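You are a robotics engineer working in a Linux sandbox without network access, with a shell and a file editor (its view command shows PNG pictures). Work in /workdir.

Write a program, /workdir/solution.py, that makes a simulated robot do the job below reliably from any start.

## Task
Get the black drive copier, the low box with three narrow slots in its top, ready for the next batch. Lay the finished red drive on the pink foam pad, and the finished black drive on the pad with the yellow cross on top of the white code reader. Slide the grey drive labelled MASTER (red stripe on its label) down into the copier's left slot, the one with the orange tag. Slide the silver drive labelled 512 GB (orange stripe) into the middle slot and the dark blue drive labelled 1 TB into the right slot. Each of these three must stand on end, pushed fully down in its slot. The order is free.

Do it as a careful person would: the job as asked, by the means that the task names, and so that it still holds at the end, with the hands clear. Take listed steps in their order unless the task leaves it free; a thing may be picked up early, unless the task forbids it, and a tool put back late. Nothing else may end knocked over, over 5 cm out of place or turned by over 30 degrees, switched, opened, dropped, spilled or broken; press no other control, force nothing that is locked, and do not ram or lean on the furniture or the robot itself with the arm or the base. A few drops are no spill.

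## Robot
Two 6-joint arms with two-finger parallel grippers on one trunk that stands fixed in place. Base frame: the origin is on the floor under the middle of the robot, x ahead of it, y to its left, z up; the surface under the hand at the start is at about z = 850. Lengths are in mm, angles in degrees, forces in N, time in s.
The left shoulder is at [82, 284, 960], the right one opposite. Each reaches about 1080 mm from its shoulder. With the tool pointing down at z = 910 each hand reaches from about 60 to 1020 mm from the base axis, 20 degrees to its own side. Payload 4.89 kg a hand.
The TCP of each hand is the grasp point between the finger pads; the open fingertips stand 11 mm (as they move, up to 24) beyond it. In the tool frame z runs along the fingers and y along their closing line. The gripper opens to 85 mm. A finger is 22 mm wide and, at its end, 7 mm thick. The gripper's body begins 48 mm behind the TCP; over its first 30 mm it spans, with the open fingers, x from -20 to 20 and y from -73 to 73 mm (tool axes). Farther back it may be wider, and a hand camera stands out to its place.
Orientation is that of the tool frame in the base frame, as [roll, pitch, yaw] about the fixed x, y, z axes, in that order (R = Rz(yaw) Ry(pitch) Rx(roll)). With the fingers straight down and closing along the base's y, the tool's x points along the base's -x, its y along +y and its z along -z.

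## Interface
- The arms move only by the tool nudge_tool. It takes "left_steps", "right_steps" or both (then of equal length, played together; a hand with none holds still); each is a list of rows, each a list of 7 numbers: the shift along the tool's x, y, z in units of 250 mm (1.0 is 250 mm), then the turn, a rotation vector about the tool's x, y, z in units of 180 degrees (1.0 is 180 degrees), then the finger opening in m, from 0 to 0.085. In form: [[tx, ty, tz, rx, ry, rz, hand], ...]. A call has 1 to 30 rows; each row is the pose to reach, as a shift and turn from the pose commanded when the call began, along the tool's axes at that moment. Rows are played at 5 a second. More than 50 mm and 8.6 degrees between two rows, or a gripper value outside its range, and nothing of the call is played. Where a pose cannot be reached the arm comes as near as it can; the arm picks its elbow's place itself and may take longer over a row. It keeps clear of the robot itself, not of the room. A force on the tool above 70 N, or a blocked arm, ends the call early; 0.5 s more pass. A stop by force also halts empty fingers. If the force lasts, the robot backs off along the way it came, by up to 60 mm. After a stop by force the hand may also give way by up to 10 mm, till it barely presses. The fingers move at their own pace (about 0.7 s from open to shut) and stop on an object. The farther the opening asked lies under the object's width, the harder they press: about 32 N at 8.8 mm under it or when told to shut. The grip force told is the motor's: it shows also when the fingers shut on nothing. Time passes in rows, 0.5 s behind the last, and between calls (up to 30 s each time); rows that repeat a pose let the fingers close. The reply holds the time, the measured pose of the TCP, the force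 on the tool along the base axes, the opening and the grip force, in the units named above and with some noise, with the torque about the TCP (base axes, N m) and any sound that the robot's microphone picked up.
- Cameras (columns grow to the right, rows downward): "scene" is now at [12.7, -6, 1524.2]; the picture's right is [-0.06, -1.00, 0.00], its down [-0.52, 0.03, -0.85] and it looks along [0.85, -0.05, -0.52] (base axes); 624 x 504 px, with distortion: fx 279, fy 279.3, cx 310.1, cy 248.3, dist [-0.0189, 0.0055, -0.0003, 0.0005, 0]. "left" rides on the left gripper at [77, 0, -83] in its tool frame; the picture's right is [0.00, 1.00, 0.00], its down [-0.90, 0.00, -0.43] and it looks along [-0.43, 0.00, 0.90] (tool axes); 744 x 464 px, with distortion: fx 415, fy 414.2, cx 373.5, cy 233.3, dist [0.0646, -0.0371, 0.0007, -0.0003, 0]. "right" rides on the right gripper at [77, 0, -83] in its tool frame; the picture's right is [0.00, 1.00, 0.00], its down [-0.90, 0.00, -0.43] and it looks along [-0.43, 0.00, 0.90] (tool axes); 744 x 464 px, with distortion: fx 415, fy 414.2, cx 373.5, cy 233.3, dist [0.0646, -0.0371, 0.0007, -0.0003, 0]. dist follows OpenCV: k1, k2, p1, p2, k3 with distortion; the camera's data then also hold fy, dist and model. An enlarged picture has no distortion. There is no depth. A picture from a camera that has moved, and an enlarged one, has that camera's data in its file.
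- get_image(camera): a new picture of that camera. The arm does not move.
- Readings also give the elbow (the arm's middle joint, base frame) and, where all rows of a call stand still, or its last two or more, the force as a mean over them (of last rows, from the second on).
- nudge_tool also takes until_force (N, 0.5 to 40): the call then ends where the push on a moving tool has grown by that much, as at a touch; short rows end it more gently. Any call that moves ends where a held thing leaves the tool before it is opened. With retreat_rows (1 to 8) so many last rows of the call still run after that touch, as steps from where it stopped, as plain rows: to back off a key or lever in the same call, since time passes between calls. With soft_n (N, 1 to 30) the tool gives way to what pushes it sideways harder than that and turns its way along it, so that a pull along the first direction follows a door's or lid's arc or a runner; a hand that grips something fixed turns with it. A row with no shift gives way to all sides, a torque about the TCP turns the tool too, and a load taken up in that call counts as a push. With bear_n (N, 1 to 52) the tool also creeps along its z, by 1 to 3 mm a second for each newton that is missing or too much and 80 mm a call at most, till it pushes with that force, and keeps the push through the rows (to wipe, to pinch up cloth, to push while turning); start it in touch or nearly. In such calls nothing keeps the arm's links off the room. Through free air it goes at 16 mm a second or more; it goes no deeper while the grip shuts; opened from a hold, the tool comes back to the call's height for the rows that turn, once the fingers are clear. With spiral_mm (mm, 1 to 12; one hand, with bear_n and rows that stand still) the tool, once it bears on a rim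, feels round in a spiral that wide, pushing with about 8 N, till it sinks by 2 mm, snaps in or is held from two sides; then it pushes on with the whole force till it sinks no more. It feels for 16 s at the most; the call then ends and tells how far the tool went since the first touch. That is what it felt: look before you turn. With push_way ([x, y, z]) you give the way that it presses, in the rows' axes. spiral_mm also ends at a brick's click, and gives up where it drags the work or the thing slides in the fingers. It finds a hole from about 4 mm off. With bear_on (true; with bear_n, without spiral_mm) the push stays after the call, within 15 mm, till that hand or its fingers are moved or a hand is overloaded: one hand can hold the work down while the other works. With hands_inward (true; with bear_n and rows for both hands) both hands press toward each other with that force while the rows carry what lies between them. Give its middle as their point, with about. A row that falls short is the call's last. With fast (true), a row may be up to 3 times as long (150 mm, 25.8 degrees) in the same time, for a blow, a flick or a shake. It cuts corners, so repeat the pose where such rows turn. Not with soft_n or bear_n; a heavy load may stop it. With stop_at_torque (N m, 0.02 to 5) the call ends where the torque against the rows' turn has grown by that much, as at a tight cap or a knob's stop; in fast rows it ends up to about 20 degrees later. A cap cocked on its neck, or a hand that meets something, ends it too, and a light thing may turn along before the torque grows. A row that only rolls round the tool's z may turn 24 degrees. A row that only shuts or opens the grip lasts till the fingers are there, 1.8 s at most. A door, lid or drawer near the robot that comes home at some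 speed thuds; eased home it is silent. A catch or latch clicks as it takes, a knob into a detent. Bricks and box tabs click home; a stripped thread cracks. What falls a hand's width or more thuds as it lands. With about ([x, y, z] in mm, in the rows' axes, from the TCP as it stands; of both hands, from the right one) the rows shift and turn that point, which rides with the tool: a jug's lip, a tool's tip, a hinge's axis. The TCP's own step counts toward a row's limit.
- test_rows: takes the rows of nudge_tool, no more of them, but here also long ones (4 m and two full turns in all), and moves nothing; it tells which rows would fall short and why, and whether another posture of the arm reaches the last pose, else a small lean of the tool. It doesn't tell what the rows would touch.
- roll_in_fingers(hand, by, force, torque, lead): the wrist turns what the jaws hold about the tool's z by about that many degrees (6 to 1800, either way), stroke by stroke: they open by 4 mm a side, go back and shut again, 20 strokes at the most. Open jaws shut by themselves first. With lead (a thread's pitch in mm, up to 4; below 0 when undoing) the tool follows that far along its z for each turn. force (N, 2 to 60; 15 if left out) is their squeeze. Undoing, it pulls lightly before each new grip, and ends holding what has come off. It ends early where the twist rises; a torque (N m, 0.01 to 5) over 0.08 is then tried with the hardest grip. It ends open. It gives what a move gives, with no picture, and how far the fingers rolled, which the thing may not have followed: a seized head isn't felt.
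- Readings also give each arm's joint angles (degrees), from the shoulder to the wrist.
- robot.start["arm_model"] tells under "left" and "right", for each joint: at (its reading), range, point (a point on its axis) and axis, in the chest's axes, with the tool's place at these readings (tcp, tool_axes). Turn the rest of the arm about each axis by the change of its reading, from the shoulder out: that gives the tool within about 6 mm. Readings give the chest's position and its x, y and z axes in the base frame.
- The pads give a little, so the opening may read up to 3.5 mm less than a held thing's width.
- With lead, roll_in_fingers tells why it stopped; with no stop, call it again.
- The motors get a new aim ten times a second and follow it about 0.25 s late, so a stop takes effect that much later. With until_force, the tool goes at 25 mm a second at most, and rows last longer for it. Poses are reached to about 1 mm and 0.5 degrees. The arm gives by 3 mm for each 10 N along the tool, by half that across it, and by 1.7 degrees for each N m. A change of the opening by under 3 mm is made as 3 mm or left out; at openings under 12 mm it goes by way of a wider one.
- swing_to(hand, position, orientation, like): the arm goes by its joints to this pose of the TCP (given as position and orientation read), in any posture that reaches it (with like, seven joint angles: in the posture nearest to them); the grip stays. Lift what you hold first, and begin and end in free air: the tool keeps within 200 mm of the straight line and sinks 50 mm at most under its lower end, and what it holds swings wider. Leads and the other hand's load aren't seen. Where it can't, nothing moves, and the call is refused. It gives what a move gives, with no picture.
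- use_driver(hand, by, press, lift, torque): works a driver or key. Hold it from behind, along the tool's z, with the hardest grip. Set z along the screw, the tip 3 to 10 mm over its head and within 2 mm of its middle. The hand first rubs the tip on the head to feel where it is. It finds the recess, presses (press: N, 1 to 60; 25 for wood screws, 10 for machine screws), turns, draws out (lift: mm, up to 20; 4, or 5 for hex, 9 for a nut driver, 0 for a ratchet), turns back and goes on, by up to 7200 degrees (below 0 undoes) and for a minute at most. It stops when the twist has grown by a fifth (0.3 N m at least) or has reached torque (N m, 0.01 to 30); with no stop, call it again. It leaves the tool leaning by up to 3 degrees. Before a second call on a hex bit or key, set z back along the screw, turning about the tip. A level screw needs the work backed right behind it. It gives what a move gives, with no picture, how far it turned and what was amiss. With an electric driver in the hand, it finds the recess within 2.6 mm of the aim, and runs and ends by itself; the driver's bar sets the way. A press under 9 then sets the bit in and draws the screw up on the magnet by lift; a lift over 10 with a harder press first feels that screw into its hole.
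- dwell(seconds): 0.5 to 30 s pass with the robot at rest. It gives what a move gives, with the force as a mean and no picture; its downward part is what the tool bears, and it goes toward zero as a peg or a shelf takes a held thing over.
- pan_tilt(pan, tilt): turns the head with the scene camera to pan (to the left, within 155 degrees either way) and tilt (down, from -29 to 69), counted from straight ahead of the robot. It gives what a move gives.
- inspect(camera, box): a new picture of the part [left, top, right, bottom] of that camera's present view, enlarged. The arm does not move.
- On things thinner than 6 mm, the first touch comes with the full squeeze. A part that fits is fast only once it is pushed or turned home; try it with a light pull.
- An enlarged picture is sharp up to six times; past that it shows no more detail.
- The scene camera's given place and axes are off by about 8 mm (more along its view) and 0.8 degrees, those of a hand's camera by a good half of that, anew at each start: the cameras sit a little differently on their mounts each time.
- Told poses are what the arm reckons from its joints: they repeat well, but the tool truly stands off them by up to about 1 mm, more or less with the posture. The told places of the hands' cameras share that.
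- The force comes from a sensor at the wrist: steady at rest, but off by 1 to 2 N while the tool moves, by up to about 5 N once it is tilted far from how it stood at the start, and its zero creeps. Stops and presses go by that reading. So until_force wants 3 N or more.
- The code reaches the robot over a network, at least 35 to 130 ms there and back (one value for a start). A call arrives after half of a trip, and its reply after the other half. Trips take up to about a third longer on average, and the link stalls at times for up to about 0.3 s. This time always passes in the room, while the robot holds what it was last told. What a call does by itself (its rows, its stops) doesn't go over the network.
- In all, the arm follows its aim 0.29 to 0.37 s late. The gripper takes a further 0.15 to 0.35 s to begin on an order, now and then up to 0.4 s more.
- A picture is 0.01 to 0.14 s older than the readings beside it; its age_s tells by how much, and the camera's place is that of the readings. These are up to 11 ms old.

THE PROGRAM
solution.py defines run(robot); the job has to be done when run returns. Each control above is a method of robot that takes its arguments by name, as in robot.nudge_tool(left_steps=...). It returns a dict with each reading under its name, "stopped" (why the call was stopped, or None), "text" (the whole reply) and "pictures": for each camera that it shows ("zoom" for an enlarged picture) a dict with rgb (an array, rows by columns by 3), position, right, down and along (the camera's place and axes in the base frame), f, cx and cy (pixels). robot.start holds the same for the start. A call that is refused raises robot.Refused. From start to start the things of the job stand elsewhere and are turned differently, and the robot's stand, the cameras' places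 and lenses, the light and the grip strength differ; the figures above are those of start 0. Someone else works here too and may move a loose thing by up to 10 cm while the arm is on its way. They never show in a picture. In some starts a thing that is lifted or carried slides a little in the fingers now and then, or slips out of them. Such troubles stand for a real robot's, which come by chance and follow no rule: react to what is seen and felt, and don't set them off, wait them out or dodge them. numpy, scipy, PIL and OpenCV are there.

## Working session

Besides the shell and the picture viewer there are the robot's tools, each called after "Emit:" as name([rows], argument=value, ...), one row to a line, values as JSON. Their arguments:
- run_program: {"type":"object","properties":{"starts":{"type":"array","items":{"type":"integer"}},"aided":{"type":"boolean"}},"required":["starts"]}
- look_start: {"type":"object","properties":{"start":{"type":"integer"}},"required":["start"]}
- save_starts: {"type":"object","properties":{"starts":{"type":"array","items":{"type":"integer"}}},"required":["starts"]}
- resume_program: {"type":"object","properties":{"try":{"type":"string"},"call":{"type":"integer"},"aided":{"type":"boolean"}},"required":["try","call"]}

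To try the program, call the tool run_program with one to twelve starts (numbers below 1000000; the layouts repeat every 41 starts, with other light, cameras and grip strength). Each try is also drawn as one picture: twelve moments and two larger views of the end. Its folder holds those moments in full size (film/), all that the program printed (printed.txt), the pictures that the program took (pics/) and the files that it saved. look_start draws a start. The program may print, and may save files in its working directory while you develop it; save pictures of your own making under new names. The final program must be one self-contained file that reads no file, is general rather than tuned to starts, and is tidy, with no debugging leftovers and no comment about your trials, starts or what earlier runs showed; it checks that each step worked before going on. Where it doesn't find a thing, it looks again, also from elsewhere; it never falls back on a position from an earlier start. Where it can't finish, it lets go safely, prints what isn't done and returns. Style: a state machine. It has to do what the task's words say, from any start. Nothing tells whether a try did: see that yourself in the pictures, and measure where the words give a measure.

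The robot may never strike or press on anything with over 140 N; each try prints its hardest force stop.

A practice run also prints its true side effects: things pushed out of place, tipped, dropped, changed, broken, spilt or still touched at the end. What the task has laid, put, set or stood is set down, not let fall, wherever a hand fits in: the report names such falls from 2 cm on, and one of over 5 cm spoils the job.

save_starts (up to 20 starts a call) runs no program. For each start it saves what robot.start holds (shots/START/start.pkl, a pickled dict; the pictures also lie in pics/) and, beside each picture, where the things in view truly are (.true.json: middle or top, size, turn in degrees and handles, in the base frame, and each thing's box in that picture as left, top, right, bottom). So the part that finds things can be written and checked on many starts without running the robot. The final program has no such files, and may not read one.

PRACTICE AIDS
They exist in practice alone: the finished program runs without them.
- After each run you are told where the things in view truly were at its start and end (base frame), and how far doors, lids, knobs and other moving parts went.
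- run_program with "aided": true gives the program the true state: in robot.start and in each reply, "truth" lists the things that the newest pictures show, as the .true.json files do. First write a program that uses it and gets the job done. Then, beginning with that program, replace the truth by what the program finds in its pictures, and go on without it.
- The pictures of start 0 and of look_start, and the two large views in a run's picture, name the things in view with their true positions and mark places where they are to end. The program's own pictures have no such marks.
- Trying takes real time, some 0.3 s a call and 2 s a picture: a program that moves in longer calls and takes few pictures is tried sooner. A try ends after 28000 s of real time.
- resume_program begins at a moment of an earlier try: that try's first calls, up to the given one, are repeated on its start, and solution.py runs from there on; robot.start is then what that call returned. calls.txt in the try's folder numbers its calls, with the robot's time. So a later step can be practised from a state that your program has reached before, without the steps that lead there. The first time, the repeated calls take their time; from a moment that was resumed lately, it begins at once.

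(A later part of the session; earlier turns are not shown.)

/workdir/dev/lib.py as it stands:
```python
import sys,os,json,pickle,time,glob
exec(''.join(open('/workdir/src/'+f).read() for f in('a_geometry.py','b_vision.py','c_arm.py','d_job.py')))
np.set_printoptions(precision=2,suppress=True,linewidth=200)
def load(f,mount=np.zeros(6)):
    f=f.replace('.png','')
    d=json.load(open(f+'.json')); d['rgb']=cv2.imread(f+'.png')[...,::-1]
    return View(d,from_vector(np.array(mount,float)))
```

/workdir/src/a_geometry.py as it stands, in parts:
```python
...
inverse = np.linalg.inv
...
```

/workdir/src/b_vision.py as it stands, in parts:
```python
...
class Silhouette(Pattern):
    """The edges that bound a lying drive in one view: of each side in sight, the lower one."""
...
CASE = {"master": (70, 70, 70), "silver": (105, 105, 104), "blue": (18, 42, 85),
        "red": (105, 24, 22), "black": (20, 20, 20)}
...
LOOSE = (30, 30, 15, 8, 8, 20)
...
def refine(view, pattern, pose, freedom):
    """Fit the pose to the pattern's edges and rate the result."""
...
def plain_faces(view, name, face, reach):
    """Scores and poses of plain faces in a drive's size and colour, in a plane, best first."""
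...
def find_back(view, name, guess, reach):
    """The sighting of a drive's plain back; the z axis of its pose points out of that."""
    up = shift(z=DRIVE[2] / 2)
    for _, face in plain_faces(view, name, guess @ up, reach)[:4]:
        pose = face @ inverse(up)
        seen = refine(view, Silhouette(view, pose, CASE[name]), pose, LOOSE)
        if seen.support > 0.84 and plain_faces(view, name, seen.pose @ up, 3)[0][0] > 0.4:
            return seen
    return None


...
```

```bash
cd /workdir && cat src/c_arm.py
```

```text
# ---------------------------------------------------------------- arms

class Setback(Exception):
    """A step did not work out."""


# Keep-out boxes (x0, x1, y0, y1, z0, z1) about the middle slot's mouth and the yellow cross.
AROUND_COPIER = {
    "bench": (-540, 400, -700, 1200, -130, -80), "copier": (-92, 82, -182, 182, -80, 0),
    "controls": (-114, -90, -160, 52, -60, -20), "monitor": (180, 270, -400, 140, -80, 400),
    "cabinet": (-5, 340, 222, 640, -80, 420), "cabinet handle": (-42, -5, 575, 615, 70, 300),
    "valve": (-30, -5, 235, 345, -55, 15), "dispenser": (-115, -55, 210, 270, -80, 10),
    "fan": (130, 330, -620, -400, -80, 230), "instruments": (-250, 340, 700, 1200, -80, 200),
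    "pen": (-245, -97, -216, -202, -80, -69)}
AROUND_READER = {
    "reader": (-76, 98, -106, 106, -62, 0), "button": (-84, -76, -45, -18, -40, -12),
    "post": (72, 98, -96, -68, 0, 245), "boom": (-5, 98, -96, 5, 205, 250),
    "scanner": (-28, 28, -28, 28, 170, 240)}

# Balls (x, y, z, radius) that cover the hand above its fingers, in the tool frame.
HAND = np.array([(0, 52, -42, 21), (0, -52, -42, 21), (0, 50, -75, 23), (0, -50, -75, 23),
                 (0, 18, -68, 24), (0, -18, -68, 24), (0, 0, -95, 32), (-43, 0, -103, 24),
                 (81, 0, -103, 21), (52, 0, -118, 12), (0, 0, -130, 44), (0, 0, -165, 42),
                 (0, 0, -200, 42), (0, 0, -240, 44), (0, 0, -265, 42)], float)
FINGER_WIDTH, FINGER_THICKNESS = 22.0, 7.0
WIDE_OPEN, RELEASE, SQUEEZE, SHUT = 85.0, 80.0, 58.0, 0.0
MOST_ROWS = 30
GIVE = 0.55    # how far the leaning hand yields to each newton
CAMERA_AT, LINE_OF_SIGHT = np.array([77.0, 0, -83]), np.array([-0.276, 0, 0.961])


def fingertip(opening):
    """How far the fingertips stand beyond the TCP."""
    return np.interp(opening, (SHUT, 40, 70, WIDE_OPEN), (23.7, 22.2, 16, 11))


def hand_at(heading, lean):
    """Fingers down with the camera toward `heading`; `lean` points them toward that side."""
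    return turn("ZYX", [heading, -lean, 180])


def finger_marks(opening, margin):
    """Points over the ends of both fingers, in the tool frame."""
    xs = np.linspace(-1, 1, 5) * (FINGER_WIDTH / 2 + margin)
    ys = opening / 2 + np.linspace(0, FINGER_THICKNESS + margin, 4)
    return np.array(list(itertools.product(xs, np.r_[ys, -ys], [fingertip(opening)])))


def boxes_about(pose, boxes):
    limits = np.reshape(list(boxes.values()), (-1, 3, 2))
    return [(pose @ shift(*box.mean(axis=1)), box[:, 1] - box[:, 0]) for box in limits]


class Room:
    """Obstacles, given as the poses and sizes of boxes."""

    def __init__(self, boxes):
        self.frames = inverse(np.array([pose for pose, _ in boxes]))
        self.halves = np.array([size for _, size in boxes])[:, None] / 2

    def gaps(self, points, radii=0.0):
        """How far the points, or balls about them, stay from each box."""
        local = points @ self.frames[:, :3, :3].transpose(0, 2, 1) + self.frames[:, None, :3, 3]
        beyond = np.abs(local) - self.halves
        distance = norm(np.maximum(beyond, 0), axis=2) + np.minimum(beyond.max(axis=2), 0)
        return np.min(distance - radii, axis=1)

    def clearance(self, points):
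        return self.gaps(points).min()


class Arm:
    """One arm: what it can reach, the room that it takes up, and its moves."""

    def __init__(self, robot, hand):
        self.robot, self.hand, self.reply = robot, hand, robot.start
        self.opening = WIDE_OPEN
        self.mount = np.eye(4)
        model = robot.start["arm_model"][hand]
        points, lateral = np.array(model["point"]), np.array(model["axis"][1])
        flat = points - np.outer(points @ lateral, lateral)
        self.base = robot.start["chest position"] + points[0] @ robot.start["chest axes"]
        self.offset = (points[5] - points[0]) @ lateral
        self.upper, self.fore = norm(flat[3] - flat[1]), norm(flat[4] - flat[3])
        self.neck = abs((points[6] - points[5]) @ model["axis"][5])
        self.length = abs((model["tcp"] - points[5]) @ model["axis"][6])
        self.rest = shift(380, 1.1 * self.base[1], BENCH_TOP + 350) @ hand_at(180, 0)

    @property
    def pose(self):
        return (shift(*self.reply[f"{self.hand}_position"])
                @ turn("xyz", self.reply[f"{self.hand}_orientation"]))

    @property
    def width(self):
        return self.reply[f"{self.hand}_grip_width"]

    @property
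    def holds_drive(self):
        return self.opening == SQUEEZE and self.width > SQUEEZE + 2

    def bearing(self, tool):
        """The direction of the arm's plane, in radians."""
        x, y, _ = apply(tool, [0, 0, -self.length]) - self.base
        return np.arctan2(y, x) - np.arcsin(np.clip(self.offset / np.hypot(x, y), -1, 1))

    def gaps(self, tool, room):
        """How far hand and arm stay from each obstacle and from the limits of their reach."""
        bearing = self.bearing(tool)
        ahead = np.array([np.cos(bearing), np.sin(bearing), 0])
        lateral = np.array([-ahead[1], ahead[0], 0])
        neck = np.cross(tool[:3, 2], lateral)
        neck /= norm(neck)
        knuckle = apply(tool, [0, 0, -self.length]) - self.neck * neck
        wrist = knuckle - self.offset * lateral
        reach = wrist - self.base
        span = norm(reach)
        along = (span ** 2 + self.upper ** 2 - self.fore ** 2) / (2 * span)
        rise = np.sqrt(max(self.upper ** 2 - along ** 2, 0))
        elbow = self.base + (along * reach + rise * np.cross(reach, lateral)) / span
        links = np.vstack([knuckle + np.outer([60, 20, -15], neck),
                           np.linspace(knuckle, wrist + 0.15 * (wrist - knuckle), 5),
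                           np.linspace(wrist, elbow, 10)])
        twist_left = np.degrees(np.arccos(np.clip(tool[:3, 0] @ neck, -1, 1))) - 8
        limits = 1.5 * (self.upper + self.fore - 4 - span), reach @ ahead - 130, 2 * twist_left
        return np.r_[room.gaps(np.vstack([apply(tool, HAND[:, :3]), links]),
                               np.r_[HAND[:, 3], np.full(len(links), 44.0)]), limits]

    def clearance(self, tool, room):
        return self.gaps(tool, room).min()

    def steps(self, begin, end, stride):
        """Poses that ease from one pose to another and keep the wrist off its end stop."""
        def coordinates(tool):
            heading, roll, pitch = Rotation.from_matrix(
                (tool @ FLIPPED)[:3, :3]).as_euler("ZXY", degrees=True)
            bearing = np.degrees(self.bearing(tool))
            return np.r_[tool[:3, 3], bearing + (heading - bearing) % 360, roll, pitch]

        first = coordinates(begin)
        way = coordinates(end) - first
        count = int(max(norm(way[:3]) / stride, np.abs(way[3:]).sum() / 7.5)) + 1
        shares = np.r_[(np.arange(count) + 0.5) / count, 1.0]
        return [shift(*at[:3]) @ turn("ZXY", at[3:]) @ FLIPPED
                for at in first + np.outer(shares, way)]

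    def play(self, poses, origin, **options):
        """Go through the poses from the one last commanded; return why it ended early, if so."""
        holding = self.holds_drive
        rows = [(to_vector(inverse(origin) @ pose) / np.repeat([250, 180], 3)).tolist()
                + [self.opening / 1000] for pose in poses]
        self.reply = self.robot.nudge_tool(**{f"{self.hand}_steps": rows}, **options)
        if holding and not self.holds_drive:
            raise Setback("the drive left the fingers")
        return self.reply["stopped"]

    def move(self, *waypoints, stride=20):
        legs = itertools.pairwise([self.pose, *waypoints])
        poses = [pose for leg in legs for pose in self.steps(*leg, stride)]
        for part in np.array_split(poses, (len(poses) - 1) // MOST_ROWS + 1):
            stopped = self.play(part, self.pose)
            if stopped:
                raise Setback(stopped)

    def feel(self, target, force, stride=3):
        """Creep toward the target till something pushes back, and leave no push on it."""
        stride = max(stride, apart(self.pose, target)[0] / (MOST_ROWS - 2))
        touched = self.play(self.steps(self.pose, target, stride), self.pose, until_force=force)
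        if not touched and not near(self.pose, target, 2, 2):
            self.play([self.pose], target)
        return bool(touched)

    def grip(self, opening):
        self.opening = opening
        self.play([self.pose], self.pose)

    def withdraw(self):
        """Go from the pose of the start back toward the trunk, then aside."""
        back = self.rest.copy()
        back[:2, 3] = back[0, 3] + 40, self.pose[1, 3]
        self.move(back, self.rest, stride=40)

    def back_off(self, room):
        """Draw the fingers away from what they were at."""
        along, upward = self.pose @ shift(z=-45), shift(z=40) @ self.pose
        is_free = self.clearance(along, room) > min(self.clearance(upward, room), 10)
        self.move(along if is_free else upward)

    def travel(self, target, room, load=None):
        """Move by a clear route; `load` is a held drive's pose in the tool frame."""
        if load is None:
            tips = finger_marks(self.opening, 2)
        else:
            grid = itertools.product(np.linspace(-0.5, 0.5, 5), (-0.5, 0, 0.5), (-0.5, 0.5))
            tips = np.vstack([finger_marks(DRIVE[1], 2), apply(load, list(grid) * DRIVE)])

        def gaps(tool):
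            return np.r_[self.gaps(tool, room), room.gaps(apply(tool, tips))]

        def ways_out(tool):
            back = -tool[:3, 2] * (120, 120, 0)
            home = (self.base - tool[:3, 3]) * (0.15, 0.15, 0)
            return [shift(*aside) @ shift(z=up) @ tool for aside in (np.zeros(3), back, home)
                    for up in (0, 35, 90, 160) if up or norm(aside) > 20]

        @functools.cache
        def is_clear(first, second, margin):
            return all(np.all(gaps(tool) > np.minimum(at_ends - 2, margin))
                       for tool in self.steps(nodes[first], nodes[second], 15))

        def length(route):
            return sum(norm(nodes[a][:3, 3] - nodes[b][:3, 3]) + 30
                       for a, b in itertools.pairwise(route))

        at_ends = np.minimum(gaps(self.pose), gaps(target))
        hub = shift(480, self.base[1] / 4, BENCH_TOP + 200) @ hand_at(180, 0)
        exits, entries = ways_out(self.pose), ways_out(target)
        nodes = [self.pose, target, hub, *exits, *entries]
        stops = [None, *range(3, 3 + len(exits))], [None, 2], [None, *range(-len(entries), 0)]
        routes = [[0, *filter(None, between), 1] for between in itertools.product(*stops)]
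        for margin, route in itertools.product((12, 3), sorted(routes, key=length)):
            if all(is_clear(*leg, margin) for leg in itertools.pairwise(route)):
                return self.move(*(nodes[k] for k in route[1:]), stride=40 if load is None else 25)
        raise Setback("there is no clear way for the arm")

    def viewpoint(self, point, room, distance=190, heading=180, lean=15):
        """A clear pose from which the camera sees the point, as near as may be to the one asked."""
        options = itertools.product((0, -25, 25, -50, 50, -90, 90), (0, -15, -30, -45), (0, 60))
        for swing, tilt, farther in sorted(options, key=lambda option: np.abs(option).sum()):
            tool = (shift(*point) @ hand_at(heading + swing, max(lean + tilt, -45))
                    @ shift(*-(CAMERA_AT + (distance + farther) * LINE_OF_SIGHT)))
            if min(self.clearance(tool, room),
                   room.clearance(apply(tool, finger_marks(WIDE_OPEN, 0)))) > 30:
                return tool
        return None

    def fingertips_on(self, point, room, depth=0.0):
        """The most upright clear pose with the lowest edge of the shut fingers on the point."""
        for heading, lean in itertools.product((180, 135, 225, 90, 270), (0, -15, -30, -40)):
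            edge = shift(-np.sign(lean) * FINGER_WIDTH / 2, 0, fingertip(SHUT))
            tool = shift(*point) @ hand_at(heading, lean) @ inverse(edge)
            if min(self.clearance(shift(z=up) @ tool, room) for up in (-depth, 20)) > 8:
                return tool
        raise Setback("the fingertips cannot be brought there")

    def look(self):
        return View(self.robot.get_image(camera=self.hand)["pictures"][self.hand], self.mount)


def grasp_on_drive(heading, lean, along):
    """The tool in a lying drive's frame, the gripping fingers just above its underside."""
    drop = (fingertip(DRIVE[1]) * np.cos(np.radians(lean))
            + FINGER_WIDTH / 2 * abs(np.sin(np.radians(lean))))
    return turn("z", heading) @ shift(along, 0, drop + 0.4 - DRIVE[2] / 2) @ hand_at(0, lean)
```

```bash
cd /workdir && sed -n 1,340p src/d_job.py
```

```text
# ---------------------------------------------------------------- the bench

SEATED = shift(z=DRIVE[0] / 2 - SLOT_DEPTH) @ UPRIGHT    # from the slot's mouth
SEAT = {name: shift(y=offset) @ SEATED for name, offset in SLOT_OFFSET.items()}
LEFT_SLOT = shift(y=SLOT_OFFSET["master"])
HOME = {"red": "foam", "black": "reader", **dict.fromkeys(SEAT, "copier")}
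ON_PAD = {"red": shift(0, 0, (FOAM[2] + DRIVE[2]) / 2), "black": shift(-5, 0, DRIVE[2] / 2)}
PAD_LIMITS = {"red": (62, 45), "black": (58, 74)}
TOPS = BENCH_TOP, COPIER_TOP, READER_TOP


class Bench(dict):
    """The poses of the things, by name, as they were last seen."""

    def __init__(self):
        super().__init__()
        self.pressed_home = set()

    def room(self, *without):
        boxes = boxes_about(self["copier"], AROUND_COPIER)
        boxes += boxes_about(self["reader"], AROUND_READER)
        sizes = {"foam": FOAM, **dict.fromkeys(DRIVES, DRIVE)}
        return Room(boxes + [(pose, sizes[name]) for name, pose in self.items()
                             if name in sizes and name not in without])

    def depth(self, name):
        """How deep a drive stands in its own slot; 0 if it is elsewhere."""
        if name not in SEAT:
            return 0.0
        pose = inverse(self["copier"] @ shift(y=SLOT_OFFSET[name])) @ self[name]
        is_over = abs(pose[0, 3]) < 12 and abs(pose[1, 3]) < 10 and pose[2, 0] < -0.985
        return max(DRIVE[0] / 2 - pose[2, 3], 0.0) if is_over else 0.0

    def is_done(self, name):
        if name not in self or HOME[name] not in self:
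            return False
        if name in SEAT:
            return name in self.pressed_home and self.depth(name) > SLOT_DEPTH - 3.5
        pose = inverse(self[HOME[name]] @ ON_PAD[name]) @ self[name]
        return (np.all(np.abs(corners(pose, DRIVE)[:, :2]) < PAD_LIMITS[name])
                and abs(pose[2, 3]) < 5 and tilt_of(pose) < 8)

    def is_blocked(self, name):
        """Whether another drive covers this one's slot."""
        if name not in SEAT:
            return False
        above = [(0, SLOT_OFFSET[name] + y, DRIVE[2] / 2) for y in (-35, 0, 35)]
        return self.room(name).clearance(apply(self["copier"], above)) < 0

    def note(self, view, name, seen):
        """Take a sighting's pose, levelled if the drive is seen to lie on a hard top."""
        sunk = max(BENCH_TOP - corners(seen.pose, DRIVE)[:, 2].min(), 0)
        to_camera = view.pose[:3, 3] - seen.pose[:3, 3]
        self[name] = pose = shift(*to_camera * sunk / to_camera[2]) @ seen.pose
        for top in TOPS:
            level = levelled(pose, top + DRIVE[2] / 2)
            if near(pose, level, min(1 + 8 * view.pixel_size(level), 8), 3.5):
                guess = view.levelled(pose, level[2, 3])
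                self[name] = refine(view, seen.pattern, guess, LEVEL).pose
        if isinstance(seen.pattern, Silhouette):
            self[name] = self[name] @ FLIPPED

    def locate(self, view, name, reach=130, least_merit=1.55):
        """Look for a drive near its last pose and note where it is now."""
        last = self[name]
        if name in SEAT and near(last, self["copier"] @ SEAT[name], 30, 15):
            seen = find_label(view, name, self["copier"] @ SEAT[name], 40, 10, IN_SLOT,
                              LABEL_IN_SLOT)
        elif tilt_of(last) > 120:
            seen, least_merit = self.resting_back(view, name, last[:3, 3], reach), 0
        else:
            seen = find_label(view, name, last, reach)
        if not seen or seen.merit < least_merit:
            return False
        self.note(view, name, seen)
        return True

    def pick_out(self, view, name, point, reach):
        """Look for a drive that may lie, lean or stand any way, and note where it is."""
        if name in SEAT:
            self[name] = self["copier"] @ SEAT[name]
            if self.locate(view, name) and self.depth(name):
                return True
            del self[name]
        seen = (find_tilted_label(view, name, point, reach)
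                or self.resting_back(view, name, point, reach))
        if seen:
            self.note(view, name, seen)
        else:
            self.pop(name, None)
        return bool(seen)

    def resting_back(self, view, name, point, reach):
        """The clearest and most level sighting of a drive's back that has something under it."""
        room = self.room(name)
        guesses = [view.levelled(shift(*point), top + DRIVE[2] / 2) for top in TOPS]
        propped = view.levelled(shift(*point), BENCH_TOP + FOAM[2])
        found = [find_back(view, name, guess, reach)
                 for guess in guesses + planes_through(view, propped[:3, 3], 20)]
        resting = [seen for seen in found if seen and room.clearance(seen.pose[None, :3, 3]) > -10
                   and room.clearance(corners(seen.pose, DRIVE)) < 14]
        return max(resting, key=lambda seen: seen.support - tilt_of(seen.pose) / 150, default=None)

    def open_ways(self, name, length):
        """The shifts of this length by which a drive can slide without meeting or leaving things."""
        room, middle = self.room(name), self[name][None, :3, 3]
        body = corners(self[name], DRIVE * (1, 1, 0))
        least = np.minimum(room.gaps(body), 0) - 2
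        ways = [(self["copier"] @ turn("z", heading))[:3, 0] * length
                for heading in (180, 140, 220, 90, 270, 0)]
        return [way for way in ways
                if all(np.all(room.gaps(body + share * way) > least) for share in (0.3, 0.6, 1))
                and room.clearance(middle + 1.4 * way) < room.clearance(middle) + 15]

    def free_places(self, name, attitude):
        """Places on the bare front of the bench, in the copier's frame, with their cost."""
        height = BENCH_TOP - COPIER_TOP + corners(attitude, DRIVE)[:, 2].max()
        others = [pose[:2, 3] for other, pose in self.items() if other != name]
        places = []
        for x, y in itertools.product((-330, -370, -410), range(-200, 241, 40)):
            spot = apply(self["copier"], [x, y, 0])[:2]
            if norm(others - spot, axis=1).min() > 135:
                places.append((shift(x, y, height) @ attitude, norm(self[name][:2, 3] - spot) / 30))
        return places


# ---------------------------------------------------------------- planning

class State(Enum):
    SURVEY = auto()
    CHOOSE = auto()
    EXAMINE = auto()
    GRASP = auto()
    LAY = auto()
    INSERT = auto()
    PRESS = auto()
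    DRAG = auto()
    RECOVER = auto()
    LET_GO = auto()
    SEARCH = auto()
    CHECK = auto()
    END = auto()


@dataclass
class Plan:
    """How to take a drive (`grasp`, in its frame) and where it goes (`place`, in the anchor's)."""
    grasp: np.ndarray
    opening: float
    anchor: str
    place: np.ndarray
    then: State


def grasps(headings, leans, alongs, side=np.eye(4)):
    """Grasps across a drive's width, each with its cost: upright and central is best."""
    return [(side @ grasp_on_drive(heading, lean, along), (abs(lean) + abs(along)) / 4)
            for heading, lean, along in itertools.product(headings, leans, alongs)]


class Planner:
    """Chooses the grasp and the next place for one drive."""

    def __init__(self, bench, name, view, arm, failed):
        self.bench, self.name, self.view, self.arm, self.failed = bench, name, view, arm, failed
        self.pose, self.room = bench[name], bench.room(name)

    def plan(self):
        """Straight to the goal if the drive lies well for that, else to a better place first."""
        side, attitude = np.eye(4), turn("z", 180)
        anchor, then, lies_well = HOME[self.name], State.LAY, True
        if tilt_of(self.pose) > 120:
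            side = attitude = FLIPPED
            choices = grasps([180], [-45], [20], side)
            anchor, goals = "copier", self.bench.free_places(self.name, UPRIGHT)
        elif self.name in FINISHED:
            choices = grasps((0, 180), (20, 0, -20, -30, -35, -40, -45), (0, 10, 20, -10, -20))
            angles = (0, 180) if self.name == "red" else (90, 270, 100, 280, 110, 290, 0, 180)
            goals = [(ON_PAD[self.name] @ turn("z", angle), rank // 2)
                     for rank, angle in enumerate(angles)]
        else:
            choices, goals = grasps([0], [45], [-20]), [(SEAT[self.name], 0)]
            then, lies_well = State.INSERT, self.pose[1, 1] < -np.cos(np.radians(50))
        direct = self.best(choices, anchor, goals, then) if lies_well else None
        return direct or self.best(
            grasps((0, 180), (0, 20, -20, 45, -45), (0, 15, -15, 30, -30, 42, -42), side),
            "copier", self.stopovers(attitude, choices, anchor, goals), State.LAY)

    def space(self, tool, rise):
        return min(self.arm.clearance(shift(z=up) @ tool, self.room) for up in (0, rise))

    def stopovers(self, attitude, choices, anchor, goals):
        """Free places from which the drive can be taken on to a goal, with their cost."""
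        onward = [one for one, _ in choices
                  if any(self.space(self.bench[anchor] @ goal @ one, 15) > 5 for goal, _ in goals)]
        copier = self.bench["copier"]
        return [(place, cost) for place, cost in self.bench.free_places(self.name, attitude)
                if not near(copier @ place, self.pose, 20, 20)
                and any(self.space(copier @ place @ one, 35) > 14 for one in onward)]

    def finger_room(self, centred):
        """Cost, grasp and opening with which the fingers come down most freely, or None."""
        on_mat = corners(self.pose, DRIVE)[:, 2].max() < BENCH_TOP + DRIVE[2] + 3
        options = []
        for opening, aside, cost in ((81, 0, 0), (76, 0, 3), (77, 1.5, 5), (77, -1.5, 5)):
            grasp = centred @ shift(y=aside)
            marks = apply(self.pose @ grasp, finger_marks(opening, 1.5))
            if self.room.clearance(marks) > 0:
                marks[:, 2] = BENCH_TOP
                covered = 1 - mat_share(self.view, marks) if on_mat else 0
                options.append((cost + 40 * covered, grasp, opening))
        return min(options, key=lambda option: option[0], default=None)

    def best(self, choices, anchor, places, then):
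        best, most = None, -np.inf
        for centred, awkwardness in choices:
            tool = self.pose @ centred
            fingers = self.finger_room(centred) if tilt_of(tool) > 122 else None
            if fingers is None:
                continue
            tightness, grasp, opening = fingers
            failures = sum(near(tool, other, 8, 10) for other in self.failed)
            space = self.space(tool, 35)
            merit = min(space, 20) - awkwardness - tightness - 30 * failures
            for place, cost in places:
                if space < 5 or merit - cost + 20 <= most:
                    continue
                spare = self.space(self.bench[anchor] @ place @ grasp, 15)
                if spare > 5 and merit - cost + min(spare, 20) > most:
                    most = merit - cost + min(spare, 20)
                    best = Plan(grasp, opening, anchor, place, then)
        return best


# ---------------------------------------------------------------- the job

GAZES = (0, 44), (20, 40), (-20, 40)
WORK_AREA = (680, 0, BENCH_TOP), (440, 1000, 0)    # middle and size of what the arm can reach
SEARCH_TILES = [(x, y, -50) for y in (80, -200, 360, -480) for x in (-280, 0)]    # from the copier
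TRIES_PER_DRIVE = 14
MOST_SURVEYS = 3
MOST_SETBACKS = 30


class Job:
    """The state machine. Each state is a method that returns the next state."""

    def __init__(self, robot):
        self.robot = robot
        self.head = Head(robot)
        self.arm = Arm(robot, "left")
        self.bench = Bench()
        self.tries = dict.fromkeys(DRIVES, 0)
        self.failed_grasps = []
        self.dragged_from = []
        self.lookouts = {}    # for each lost drive, where it has not been looked for yet
        self.name = None    # the drive being dealt with
        self.plan = None
        self.load = None    # its pose in the tool frame, from the grip to the release
        self.detours = 0    # setbacks since that grip

    def run(self):
        handlers = {State.SURVEY: self.survey, State.CHOOSE: self.choose,
                    State.EXAMINE: self.examine, State.GRASP: self.grasp, State.LAY: self.lay,
                    State.INSERT: self.insert, State.PRESS: self.press, State.DRAG: self.drag,
                    State.RECOVER: self.recover, State.LET_GO: self.let_go,
                    State.SEARCH: self.search, State.CHECK: self.check}
        state, setbacks = State.SURVEY, 0
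        while state is not State.END:
            try:
                state = handlers[state]()
            except (Setback, self.robot.Refused) as setback:
                print(f"{state.name} ({self.name or 'bench'}): {setback}")
                setbacks += 1
                if setbacks >= MOST_SETBACKS:
                    self.tries = dict.fromkeys(DRIVES, TRIES_PER_DRIVE)
                if state is State.SURVEY:
                    state = State.SURVEY if setbacks < MOST_SURVEYS else State.END
                else:
                    state = State.RECOVER if setbacks <= MOST_SETBACKS + 3 else State.END
        undone = [name for name in DRIVES if not self.bench.is_done(name)]
        print(f"Not in place: {', '.join(undone)}" if undone else "All five drives are in place.")

    # -- steps that several states share

    def pending(self):
        return [name for name in DRIVES if self.tries[name] < TRIES_PER_DRIVE
                and not self.bench.is_done(name) and not self.bench.is_blocked(name)]

    def park(self):
        self.arm.opening = WIDE_OPEN
        if not near(self.arm.pose, self.arm.rest, 10, 5):
            self.arm.travel(self.arm.rest, self.bench.room())

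    def look_at(self, point, **how):
        room = self.bench.room()
        tool = self.arm.viewpoint(point, room, **how)
        if tool is None:
            raise Setback("the camera cannot be brought there")
        self.arm.opening = WIDE_OPEN
        self.arm.travel(tool, room)
        return self.arm.look()

    def look_at_drive(self):
        pose = self.bench[self.name]
        if 25 < tilt_of(pose) < 120:
            return self.look_at(pose[:3, 3], lean=15 - tilt_of(pose) / 2,
                                heading=np.degrees(np.arctan2(pose[1, 2], pose[0, 2])))
        return self.look_at(pose[:3, 3], distance=190 if tilt_of(pose) < 120 else 230)

    def calibrate(self, point):
        """Learn how the hand's camera sits on its mount by seeing things from several sides."""
        top = apply(self.bench["copier"], [-20, 30, 0])
        seen = []
        for at, distance, heading, lean in ((point, 270, 135, 10), (point, 270, 230, 10),
                                            (point, 170, 180, 15), (top, 260, 200, -15),
                                            (top, 200, 160, -25)):
            view = self.look_at(at, distance=distance, heading=heading, lean=lean)
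            found = [(name, find_label(view, name, self.bench[name], 60, 10))
                     for name in DRIVES if name in self.bench]
            found.append(("tag", find(view, TAGGED_SLOT, self.bench["copier"] @ LEFT_SLOT,
                                      60, 10, LOOSE)))
            seen += [(name, one) for name, one in found if one and one.support > 0.8
                     and view.shows(apply(one.pose, one.pattern.points)).all()]
        clearest = dict(sorted(seen, key=lambda item: item[1].merit))
        places = {}
        for (name, one), top in itertools.product(clearest.items(), (BENCH_TOP, COPIER_TOP)):
            level = levelled(one.pose, top + one.pattern.height)
            if near(one.pose, level, 30, 6):
                places[name] = level
        seen = [(name, one) for name, one in seen
                if name in places and near(one.pose, clearest[name].pose, 25, 6)]
        if len(seen) < len(places) + 1:
            raise Setback("too little was seen to calibrate the camera")
        self.arm.mount, places = adjust((5, 5, 6, 0.6, 0.6, 0.6), seen, places, RESTING)
        return places

    def find_landmark(self, wide, pattern, height):
        """A close view from the head, and the sighting in it, of a mark on a level top."""
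        middle = shift(*WORK_AREA[0][:2], height)
```

```bash
cd /workdir && sed -n 340,680p src/d_job.py
```

```text
        middle = shift(*WORK_AREA[0][:2], height)
        for _, guess in matches(wide, pattern, middle, 560, range(-20, 21, 10), 2)[:3]:
            view = self.head.look(guess[:3, 3], (220, 300, 0))
            seen = find(view, pattern, guess, 30, 10, LOOSE)
            if seen:
                return view, seen
        return None, None

    def locate_in_hand(self, view):
        """Measure how the drive sits in the fingers; it may have slid or swung about them."""
        pivot = shift(z=fingertip(DRIVE[1]))
        for swing in (0, 12, -12, 25, -25):
            guess = self.arm.pose @ pivot @ turn("y", swing) @ inverse(pivot) @ self.load
            seen = find(view, LABEL[self.name], guess, 30, 10, HELD)
            if seen and seen.support > (0.68 if view.facing(seen.pose) > 0.3 else 0.85):
                self.load = inverse(self.arm.pose) @ seen.pose
                return True
        return False

    def tool_for(self, goal, up):
        """The tool pose that holds the drive so far above its goal."""
        tool = goal @ inverse(self.load)
        if self.arm.clearance(tool, self.bench.room(self.name)) < -3:
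            raise Setback("there is no room for the hand at the goal")
        return shift(z=up) @ tool

    def carry(self, goal, up):
        self.arm.travel(self.tool_for(goal, up), self.bench.room(self.name), self.load)

    def lift(self):
        """Raise the held drive off what it rests on, or out of a slot."""
        sunk = -self.bench.room(self.name).clearance(corners(self.arm.pose @ self.load, DRIVE))
        self.arm.move(shift(z=18 + max(sunk, -17)) @ self.arm.pose, stride=8)
        self.locate_in_hand(self.arm.look())

    def release(self):
        """Let go of the drive; return whether it is then seen where it was put."""
        self.bench[self.name], self.load = self.arm.pose @ self.load, None
        self.arm.grip(RELEASE)
        self.arm.back_off(self.bench.room(self.name))
        return (self.bench.locate(self.arm.look(), self.name, 40)
                or self.bench.locate(self.look_at_drive(), self.name, 40))

    def track_foam(self):
        """Look at the foam pad past the held drive till it is seen where it was expected."""
        for aside, up in ((75, 50), (-75, 60), (110, 130), (75, 50)):
            last = self.bench["foam"]
            self.carry(last @ shift(0, aside, up) @ self.plan.place, 0)
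            view = self.arm.look()
            self.locate_in_hand(view)
            found = find_foam(view, last)
            if found is not None:
                self.bench["foam"] = found
                if near(last, found, 8, 6):
                    return
        del self.bench["foam"]
        raise Setback("the foam pad is not where it was")

    def line_up(self):
        """Hang the drive over its slot by sight; return its seat as seen from there."""
        slot = self.bench["copier"] @ shift(y=SLOT_OFFSET[self.name])
        for _ in range(4):
            view = self.arm.look()
            if not self.locate_in_hand(view):
                raise Setback("the drive is not seen in the fingers")
            seen = find(view, SLOT, slot, 6, 0)
            if seen and seen.support > 0.75 and abs(seen.pose[2, 3] - COPIER_TOP) < 1.5:
                slot = levelled(seen.pose, seen.pose[2, 3])
            seat = slot @ SEATED
            above = self.tool_for(seat, SLOT_DEPTH + 14)
            if near(self.arm.pose, above, 4, 2):
                break
            self.arm.move(above)
        return seat

    def touch(self, point, depth=0.0):
        """Set the shut fingers down on a point of the drive."""
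        tool = self.arm.fingertips_on(point, self.bench.room(self.name), depth)
        self.arm.opening = SHUT
        self.arm.travel(shift(z=20) @ tool, self.bench.room())
        if not self.arm.feel(shift(z=-12) @ tool, 5):
            raise Setback("the fingertips missed the drive")

    def search_views(self):
        """Yield the views not yet tried for this drive, each with the point to search about."""
        if self.name not in self.lookouts:
            hint = self.bench.get(self.name, self.bench["copier"])[:3, 3].copy()
            hint[2] = min(hint[2], COPIER_TOP - 20)
            tiles = apply(self.bench["copier"], SEARCH_TILES)
            self.lookouts[self.name] = itertools.chain(
                itertools.product([hint, *tiles], [None]),
                itertools.product([hint, *tiles[:4]], (180, 100, 260)))
        for point, heading in self.lookouts[self.name]:
            if heading is None:
                self.park()
                yield self.head.look(point, (380, 440, 60)), point
            elif self.arm.viewpoint(point, self.bench.room(), 330, heading, 0) is not None:
                yield self.look_at(point, distance=330, heading=heading, lean=0), point

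    # -- states

    def survey(self):
        """Clear the head's view, find the things, and calibrate the cameras on them."""
        self.arm.withdraw()
        Arm(self.robot, "right").withdraw()
        for gaze in GAZES:
            self.head.turn_to(*gaze)
            wide = self.head.look(*WORK_AREA)
            _, tag = self.find_landmark(wide, TAGGED_SLOT, COPIER_TOP)
            reader_view, cross = self.find_landmark(wide, CROSS, READER_TOP)
            if tag and cross:
                break
        else:
            raise Setback("the copier or the reader was not found")
        bench = self.bench
        bench["copier"] = wide.levelled(tag.pose, COPIER_TOP) @ inverse(LEFT_SLOT)
        bench["reader"] = wide.levelled(cross.pose, READER_TOP)
        middle = apply(bench["copier"], [-150, 90, -50])
        view = self.head.look(middle, (380, 560, 0))
        seen = {"tag": tag}
        for name in DRIVES:
            height = (COPIER_TOP if name in FINISHED else BENCH_TOP) + DRIVE[2] / 2
            one = find_label(view, name, shift(*middle[:2], height), 320)
            if one:
                seen[name], bench[name] = one, view.levelled(one.pose, height)
        loose = [bench[name][:3, 3] for name in SEAT if name in bench]
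        places = self.calibrate(np.mean(loose or [middle], axis=0))
        self.head.mount, _ = adjust((10, 10, 14, 1, 1, 1),
                                    [item for item in seen.items() if item[0] in places], places)
        for name, one in seen.items():
            places.setdefault(name, one.told @ self.head.mount @ inverse(one.told) @ one.pose)
        bench["copier"] = levelled(places.pop("tag"), COPIER_TOP) @ inverse(LEFT_SLOT)
        bench.update(places)
        spot = reader_view.project([cross.pose[:3, 3]])
        for earlier in (view, reader_view):
            earlier.pose = earlier.told @ self.head.mount
        bench["reader"] = (shift(*reader_view.on_level(spot, READER_TOP)[0])
                           @ turn("z", yaw_of(cross.pose)))
        foam = find_foam(view)
        if foam is not None:
            bench["foam"] = foam
        return State.CHOOSE

    def choose(self):
        """Take up the first drive that is not yet in place."""
        if not self.pending():
            return State.CHECK
        self.name = self.pending()[0]
        self.tries[self.name] += 1
        is_known = self.name in self.bench and HOME[self.name] in self.bench
        return State.EXAMINE if is_known else State.SEARCH

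    def examine(self):
        """Look at the drive from close by and decide what to do with it."""
        bench, name, before = self.bench, self.name, self.bench[self.name]
        view = self.look_at_drive()
        if not bench.locate(view, name) and not bench.pick_out(view, name, before[:3, 3], 60):
            bench[name] = before
            return State.SEARCH
        for other in self.pending():
            if other != name and other in bench and view.shows(corners(bench[other], DRIVE)).all():
                bench.locate(view, other)
        if bench.is_done(name) or apart(before, bench[name])[0] > 40:
            return State.CHOOSE
        if bench.depth(name) > 3:
            return State.PRESS
        self.plan = Planner(bench, name, view, self.arm, self.failed_grasps).plan()
        return State.GRASP if self.plan else State.DRAG

    def grasp(self):
        """See that the drive is still there, grip it and lift it."""
        arm, bench, name, plan = self.arm, self.bench, self.name, self.plan
        planned = bench[name]
        arm.opening = plan.opening
        arm.travel(shift(z=35) @ planned @ plan.grasp, bench.room())
        view = arm.look()
        is_seen = tilt_of(planned) < 120 and bench.locate(view, name, least_merit=0)
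        is_missing = not is_seen and view.facing(planned) > 0.3
        if is_missing or not near(planned, bench[name], 6, 6):
            self.failed_grasps.append(planned @ plan.grasp)
            return State.CHOOSE
        tool = bench[name] @ plan.grasp
        arm.move(shift(z=28) @ tool)
        arm.feel(tool, 6, stride=5)
        if arm.pose[2, 3] < tool[2, 3] + 2.5:
            arm.grip(SQUEEZE)
        if not arm.holds_drive or abs(arm.width - DRIVE[1]) > 4:
            self.failed_grasps.append(tool)
            arm.grip(plan.opening)
            raise Setback("the fingers did not get the drive")
        self.load = inverse(arm.pose) @ bench[name]
        self.load[1, 3] = 0
        self.detours = 0
        self.lookouts.clear()
        self.lift()
        return plan.then

    def lay(self):
        """Lower the drive onto its place till it touches, and let go."""
        arm, plan = self.arm, self.plan
        if plan.anchor == "foam":
            self.track_foam()
        goal = self.bench[plan.anchor] @ plan.place
        self.carry(goal, 18)
        if self.locate_in_hand(arm.look()):
            arm.move(self.tool_for(goal, 8))
        touched = arm.feel(self.tool_for(goal, -10), 5)
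        if not touched or abs((arm.pose @ self.load)[2, 3] - goal[2, 3]) > 10:
            raise Setback("the drive did not come to rest where it should")
        return State.CHOOSE if self.release() else State.SEARCH

    def insert(self):
        """Find the slot's mouth with the drive's end, then slide the drive down."""
        arm, bench, name = self.arm, self.bench, self.name
        self.carry(bench["copier"] @ SEAT[name], SLOT_DEPTH + 25)
        for ahead, left, force in ((0, 0, 12), (0, 0, 18), (1.8, 0, 12), (-1.8, 0, 12),
                                   (0, 2, 12), (0, -2, 12)):
            seat = shift(ahead, left) @ self.line_up()
            arm.move(self.tool_for(seat, SLOT_DEPTH + 5))
            arm.feel(self.tool_for(seat, SLOT_DEPTH - 7 - GIVE * force), force, stride=2)
            is_seen = self.locate_in_hand(arm.look())
            if is_seen and (arm.pose @ self.load)[2, 3] < seat[2, 3] + SLOT_DEPTH - 3.5:
                break
            arm.move(shift(z=22) @ arm.pose, stride=8)
        else:
            raise Setback("the drive does not enter its slot")
        arm.feel(self.tool_for(seat, -8), 22)
        if not self.release():
            return State.SEARCH
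        return State.PRESS if bench.depth(name) > 3 else State.CHOOSE

    def press(self):
        """Push a drive that stands in its slot all the way down with the shut fingers."""
        arm, bench, name = self.arm, self.bench, self.name
        end = [-DRIVE[0] / 2, 0, 0]
        top, seated = apply(bench[name], end), apply(bench["copier"] @ SEAT[name], end)
        self.touch(top, top[2] - seated[2])
        if arm.feel(shift(*(seated - top) * (0.5, 0.5, 1)) @ shift(z=-30) @ arm.pose, 35):
            bench.pressed_home.add(name)
        arm.move(shift(z=25) @ arm.pose)
        return State.CHOOSE if bench.locate(self.look_at_drive(), name) else State.SEARCH

    def drag(self):
        """Draw a drive that leaves no room for a grip toward the open bench, by its top."""
        arm, pose = self.arm, self.bench[self.name]
        ways = self.bench.open_ways(self.name, 30)
        if not ways:
            raise Setback("there is no room to take or shift the drive")
        stuck = sum(near(pose, earlier, 10, 180) for earlier in self.dragged_from)
        way = shift(*ways[stuck % len(ways)])
        self.dragged_from.append(pose)
        self.touch(pose[:3, 3] + np.sign(pose[2, 2]) * pose[:3, 2] * DRIVE[2] / 2)
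        bearing = shift(z=-4) @ arm.pose
        arm.play([bearing, *arm.steps(bearing, way @ bearing, 4)], arm.pose, until_force=25)
        self.bench[self.name] = way @ pose
        arm.move(shift(z=30) @ arm.pose)
        return State.CHOOSE

    def recover(self):
        """After a setback: take a held drive to the bench, or get the empty hand clear."""
        arm, bench, name = self.arm, self.bench, self.name
        room = bench.room(name)
        if self.load is None or not arm.holds_drive:
            is_lost = self.load is not None
            if is_lost:
                bench[name], self.load = arm.pose @ self.load, None
            if arm.opening == SQUEEZE:
                arm.grip(WIDE_OPEN)
            if not near(arm.pose, arm.rest, 10, 5):
                arm.back_off(room)
            return State.SEARCH if is_lost else State.CHOOSE
        self.detours += 1
        if self.detours > 3:
            return State.LET_GO
        self.lift()
        grasp = inverse(self.load)
        places = [option for heading in (180, 0, 90, 270) for side in (np.eye(4), FLIPPED)
                  for option in bench.free_places(name, turn("z", heading) @ side)]
        for place, _ in sorted(places, key=lambda option: option[1]):
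            if (not near(place, self.plan.place, 60, 180)
                    and arm.clearance(bench["copier"] @ place @ grasp, room) > 10):
                self.plan = Plan(grasp, RELEASE, "copier", place, State.LAY)
                return State.LAY
        return State.LET_GO

    def let_go(self):
        """Lower the held drive till it rests on something, and open the fingers."""
        arm = self.arm
        height = corners(arm.pose @ self.load, DRIVE)[:, 2].min() - BENCH_TOP
        arm.feel(shift(z=-height - 15) @ arm.pose, 4)
        return State.CHOOSE if self.release() else State.SEARCH

    def search(self):
        """Look for the drive, or its pad, near its last place and then all over the bench."""
        bench, name = self.bench, self.name
        for view, point in self.search_views():
            if HOME[name] not in bench:
                foam = find_foam(view)
                if foam is not None:
                    bench["foam"] = foam
                    return State.CHOOSE
            elif bench.pick_out(view, name, point, 190):
                spot = bench[name][:3, 3]
                is_parked = near(self.arm.pose, self.arm.rest, 10, 5)
                closer = self.head.look(spot, (180, 180, 60)) if is_parked else view
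                if bench.pick_out(closer, name, spot, 30):
                    return State.CHOOSE
        self.tries[name] = TRIES_PER_DRIVE
        return State.CHOOSE

    def check(self):
        """With the hands clear, see that each drive is still where it was put."""
        bench = self.bench
        self.park()
        for name in filter(bench.is_done, DRIVES):
            measured = bench[name]
            view = self.head.look(measured[:3, 3], (240, 280, 60))
            if bench.locate(view, name) and view.offset(measured, bench[name]) < 8:
                bench[name] = measured
            else:
                del bench[name]
            foam = find_foam(view, bench["foam"]) if name == "red" else None
            if foam is not None and not near(foam, bench["foam"], 10, 10):
                bench["foam"] = foam
        return State.CHOOSE if self.pending() else State.END


def run(robot):
    Job(robot).run()
```

```bash
cd /workdir && cat dev/build.sh; cat dev/t_back.py; ls dev runs | head -150 | tr '\n' ' '
```

```text
cd /workdir; cat src/a_geometry.py src/b_vision.py src/c_arm.py src/d_job.py > solution.py
for f in "$@"; do cat dev/$f.py >> solution.py; done
python3 -c "import solution" && wc -l solution.py
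exec(open('/workdir/dev/lib.py').read())
import re; cv2.setNumThreads(1)
S=pickle.load(open('dev/back.pkl','rb'))[int(sys.argv[1])::2]; rng=np.random.default_rng(0); n=0; T=time.time()
for s in S:
    v=load(s['pic'],s['mount'])
    if not v.shows(corners(shift(*s['pos'])@turn('z',s['yaw']),DRIVE)).all() or s['state'] not in('search','examine'): continue
    L=open(s['pic'].split('/pics')[0]+'/log.txt').read(); B=Bench()
    for k in('copier','reader','foam'):
        m=re.search(r"'%s': '\[(.*?)\] yaw (\S+)"%k,L); B[k]=shift(*map(float,m[1].split()))@turn('z',float(m[2]))
    o=B.resting_back(v,s['name'],np.r_[s['pos'][:2]+rng.uniform(-60,60,2),854.75],130); n+=1
    tag=s['pic'][5:].replace('/pics/',' ').replace('start',''),s['name'],int(s['pos'][2]),s['tilt']
    if not o: print(*tag,'MISSED'); continue
    B.note(v,s['name'],o); p=B[s['name']]; e=p[:3,3]-s['pos']; dt=tilt_of(p)-s['tilt']
    if norm(e)>(3 if 'left' in s['pic'] else 14) or abs(dt)>(3 if 'left' in s['pic'] else 8): print(*tag,'%.2f'%o.support,e.round(1),round(dt,1))
print(n,(time.time()-T)/n)
dev: after.sh back.pkl base.py build.sh cal0.py cam.py drops.py exp1.py exp2.py exp3.py exp4.py fault.py fault2.py fault3.py lib.py merits.py mkback.py mkset.py mock.py mont.py mounts.pkl pen.py pics.py rel.py set.pkl st.py summ.py t_back.py t_backneg.py t_cal.py t_mock.py t_mockx.py t_reach.py t_set.py t_shots.py t_skew.py tail.py x0.npy  runs: 003_start0 004_start0 005_start0 006_start0 007_start0 008_start0 009_start0 010_start0 011_start0 012_start0 013_start0 014_start1 014_start2 014_start21 014_start3 014_start9 015_start1 015_start17 015_start4 015_start5 015_start6 015_start9 016_start0 016_start12 016_start15 017_start10 017_start11 017_start13 017_start14 017_start16 017_start21 017_start7 017_start8 018_start101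 018_start143 018_start186 018_start228 018_start270 018_start312 018_start354 018_start396 018_start412 018_start454 018_start501 018_start59 019_start11 019_start16 019_start2 019_start20 019_start3 019_start7 020_start1025 020_start1029 020_start1033 020_start1036 020_start1038 020_start1039 020_start1046 020_start1051 021_start1025 021_start1036 021_start1038 021_start1039 021_start1046 021_start1051 022_start1025 022_start1036 022_start1067 022_start1072 022_start1075 022_start1081 022_start1086 022_start1090 
```

```bash
cd /workdir && python3 - <<'E'
import re
p='src/b_vision.py'; s=open(p).read()
old="""        pose = face @ inverse(up)
        seen = refine(view, Silhouette(view, pose, CASE[name]), pose, LOOSE)
        if seen.support > 0.84 and plain_faces(view, name, seen.pose @ up, 3)[0][0] > 0.4:
"""
new="""        pose = face @ inverse(up)
        for _ in range(2):
            seen = refine(view, Silhouette(view, pose, CASE[name]), pose, LOOSE)
            pose = seen.pose
        if seen.support > 0.84 and plain_faces(view, name, pose @ up, 3)[0][0] > 0.4:
"""
assert old in s
open('/tmp/b_before.py','w').write(s)
open(p,'w').write(s.replace(old,new))
E
sh dev/build.sh; (python3 dev/t_back.py 0 > /tmp/b0.txt &  python3 dev/t_back.py 1 > /tmp/b1.txt; wait); cat /tmp/b0.txt /tmp/b1.txt | sort | cut -c1-110
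```

```text
1486 solution.py
020_1038 098_left black 855 180 1.00 [-29.5   3.1  -0.2] -0.3
020_1038 105_left black 855 180 1.00 [-58.6   4.5  -0.4] -0.3
020_1038 129_left black 873 180 1.00 [  0.2   0.1 -17.9] -0.0
020_1038 244_zoom silver 872 180 1.00 [-62.5  -0.9 -18.1] -0.1
020_1038 245_zoom silver 872 180 0.92 [-62.7  -1.2 -18.2] -0.1
020_1038 247_left silver 872 180 0.94 [-67.4  -1.5 -17.5] -0.0
020_1038 466_zoom master 855 180 0.94 [-9.7 -4.3  9.5] -1.0
020_1039 092_left red 864 180 1.00 [ 2.2 -2.8 -6.5] -0.2
020_1039 095_left red 864 180 0.97 [ 1.4 -4.4 -7. ] -0.2
020_1039 329_zoom silver 864 180 1.00 [  5.3 116.   -1.4] -6.2
020_1039 367_left silver 873 180 0.97 [  0.5  -0.3 -18.4] -0.0
020_1046 315_left blue 884 168 1.00 [ -1.1   2.5 -28.9] 12.0
020_1046 374_left blue 876 180 1.00 [  0.    0.1 -21. ] -0.0
020_1046 433_left blue 876 180 1.00 [  0.6   0.3 -21.1] -0.0
020_1046 462_left blue 876 180 1.00 [ -0.2  -0.8 -21.1] -0.0
021_1036 072_left red 864 180 1.00 [-0.2 -0.   2.8] -5.4
021_1038 106_zoom black 857 178 0.92 [-13.6   4.3  12.3] -1.1
021_1038 107_zoom black 857 178 0.92 [-39.4  12.8  36.2] -3.1
021_1038 121_zoom black 857 178 0.94 [-16.4   6.   15.5] -1.2
021_1038 139_left black 857 178 0.92 [ 3.3 -0.2 -2.6] 1.7
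021_1039 148_zoom silver 855 180 MISSED
021_1039 167_left silver 855 180 0.89 [-0.8  2.5 -2.5] -0.4
021_1039 184_left silver 873 180 0.92 [ -0.   -1.1 -18.7] -0.0
021_1051 389_left master 855 180 0.94 [-1.  -0.8  2.6] -4.6
022_1090 223_left silver 877 159 0.92 [1.8 3.8 7.3] 1.3
71 2.379547535533636
72 2.352346900436613
```

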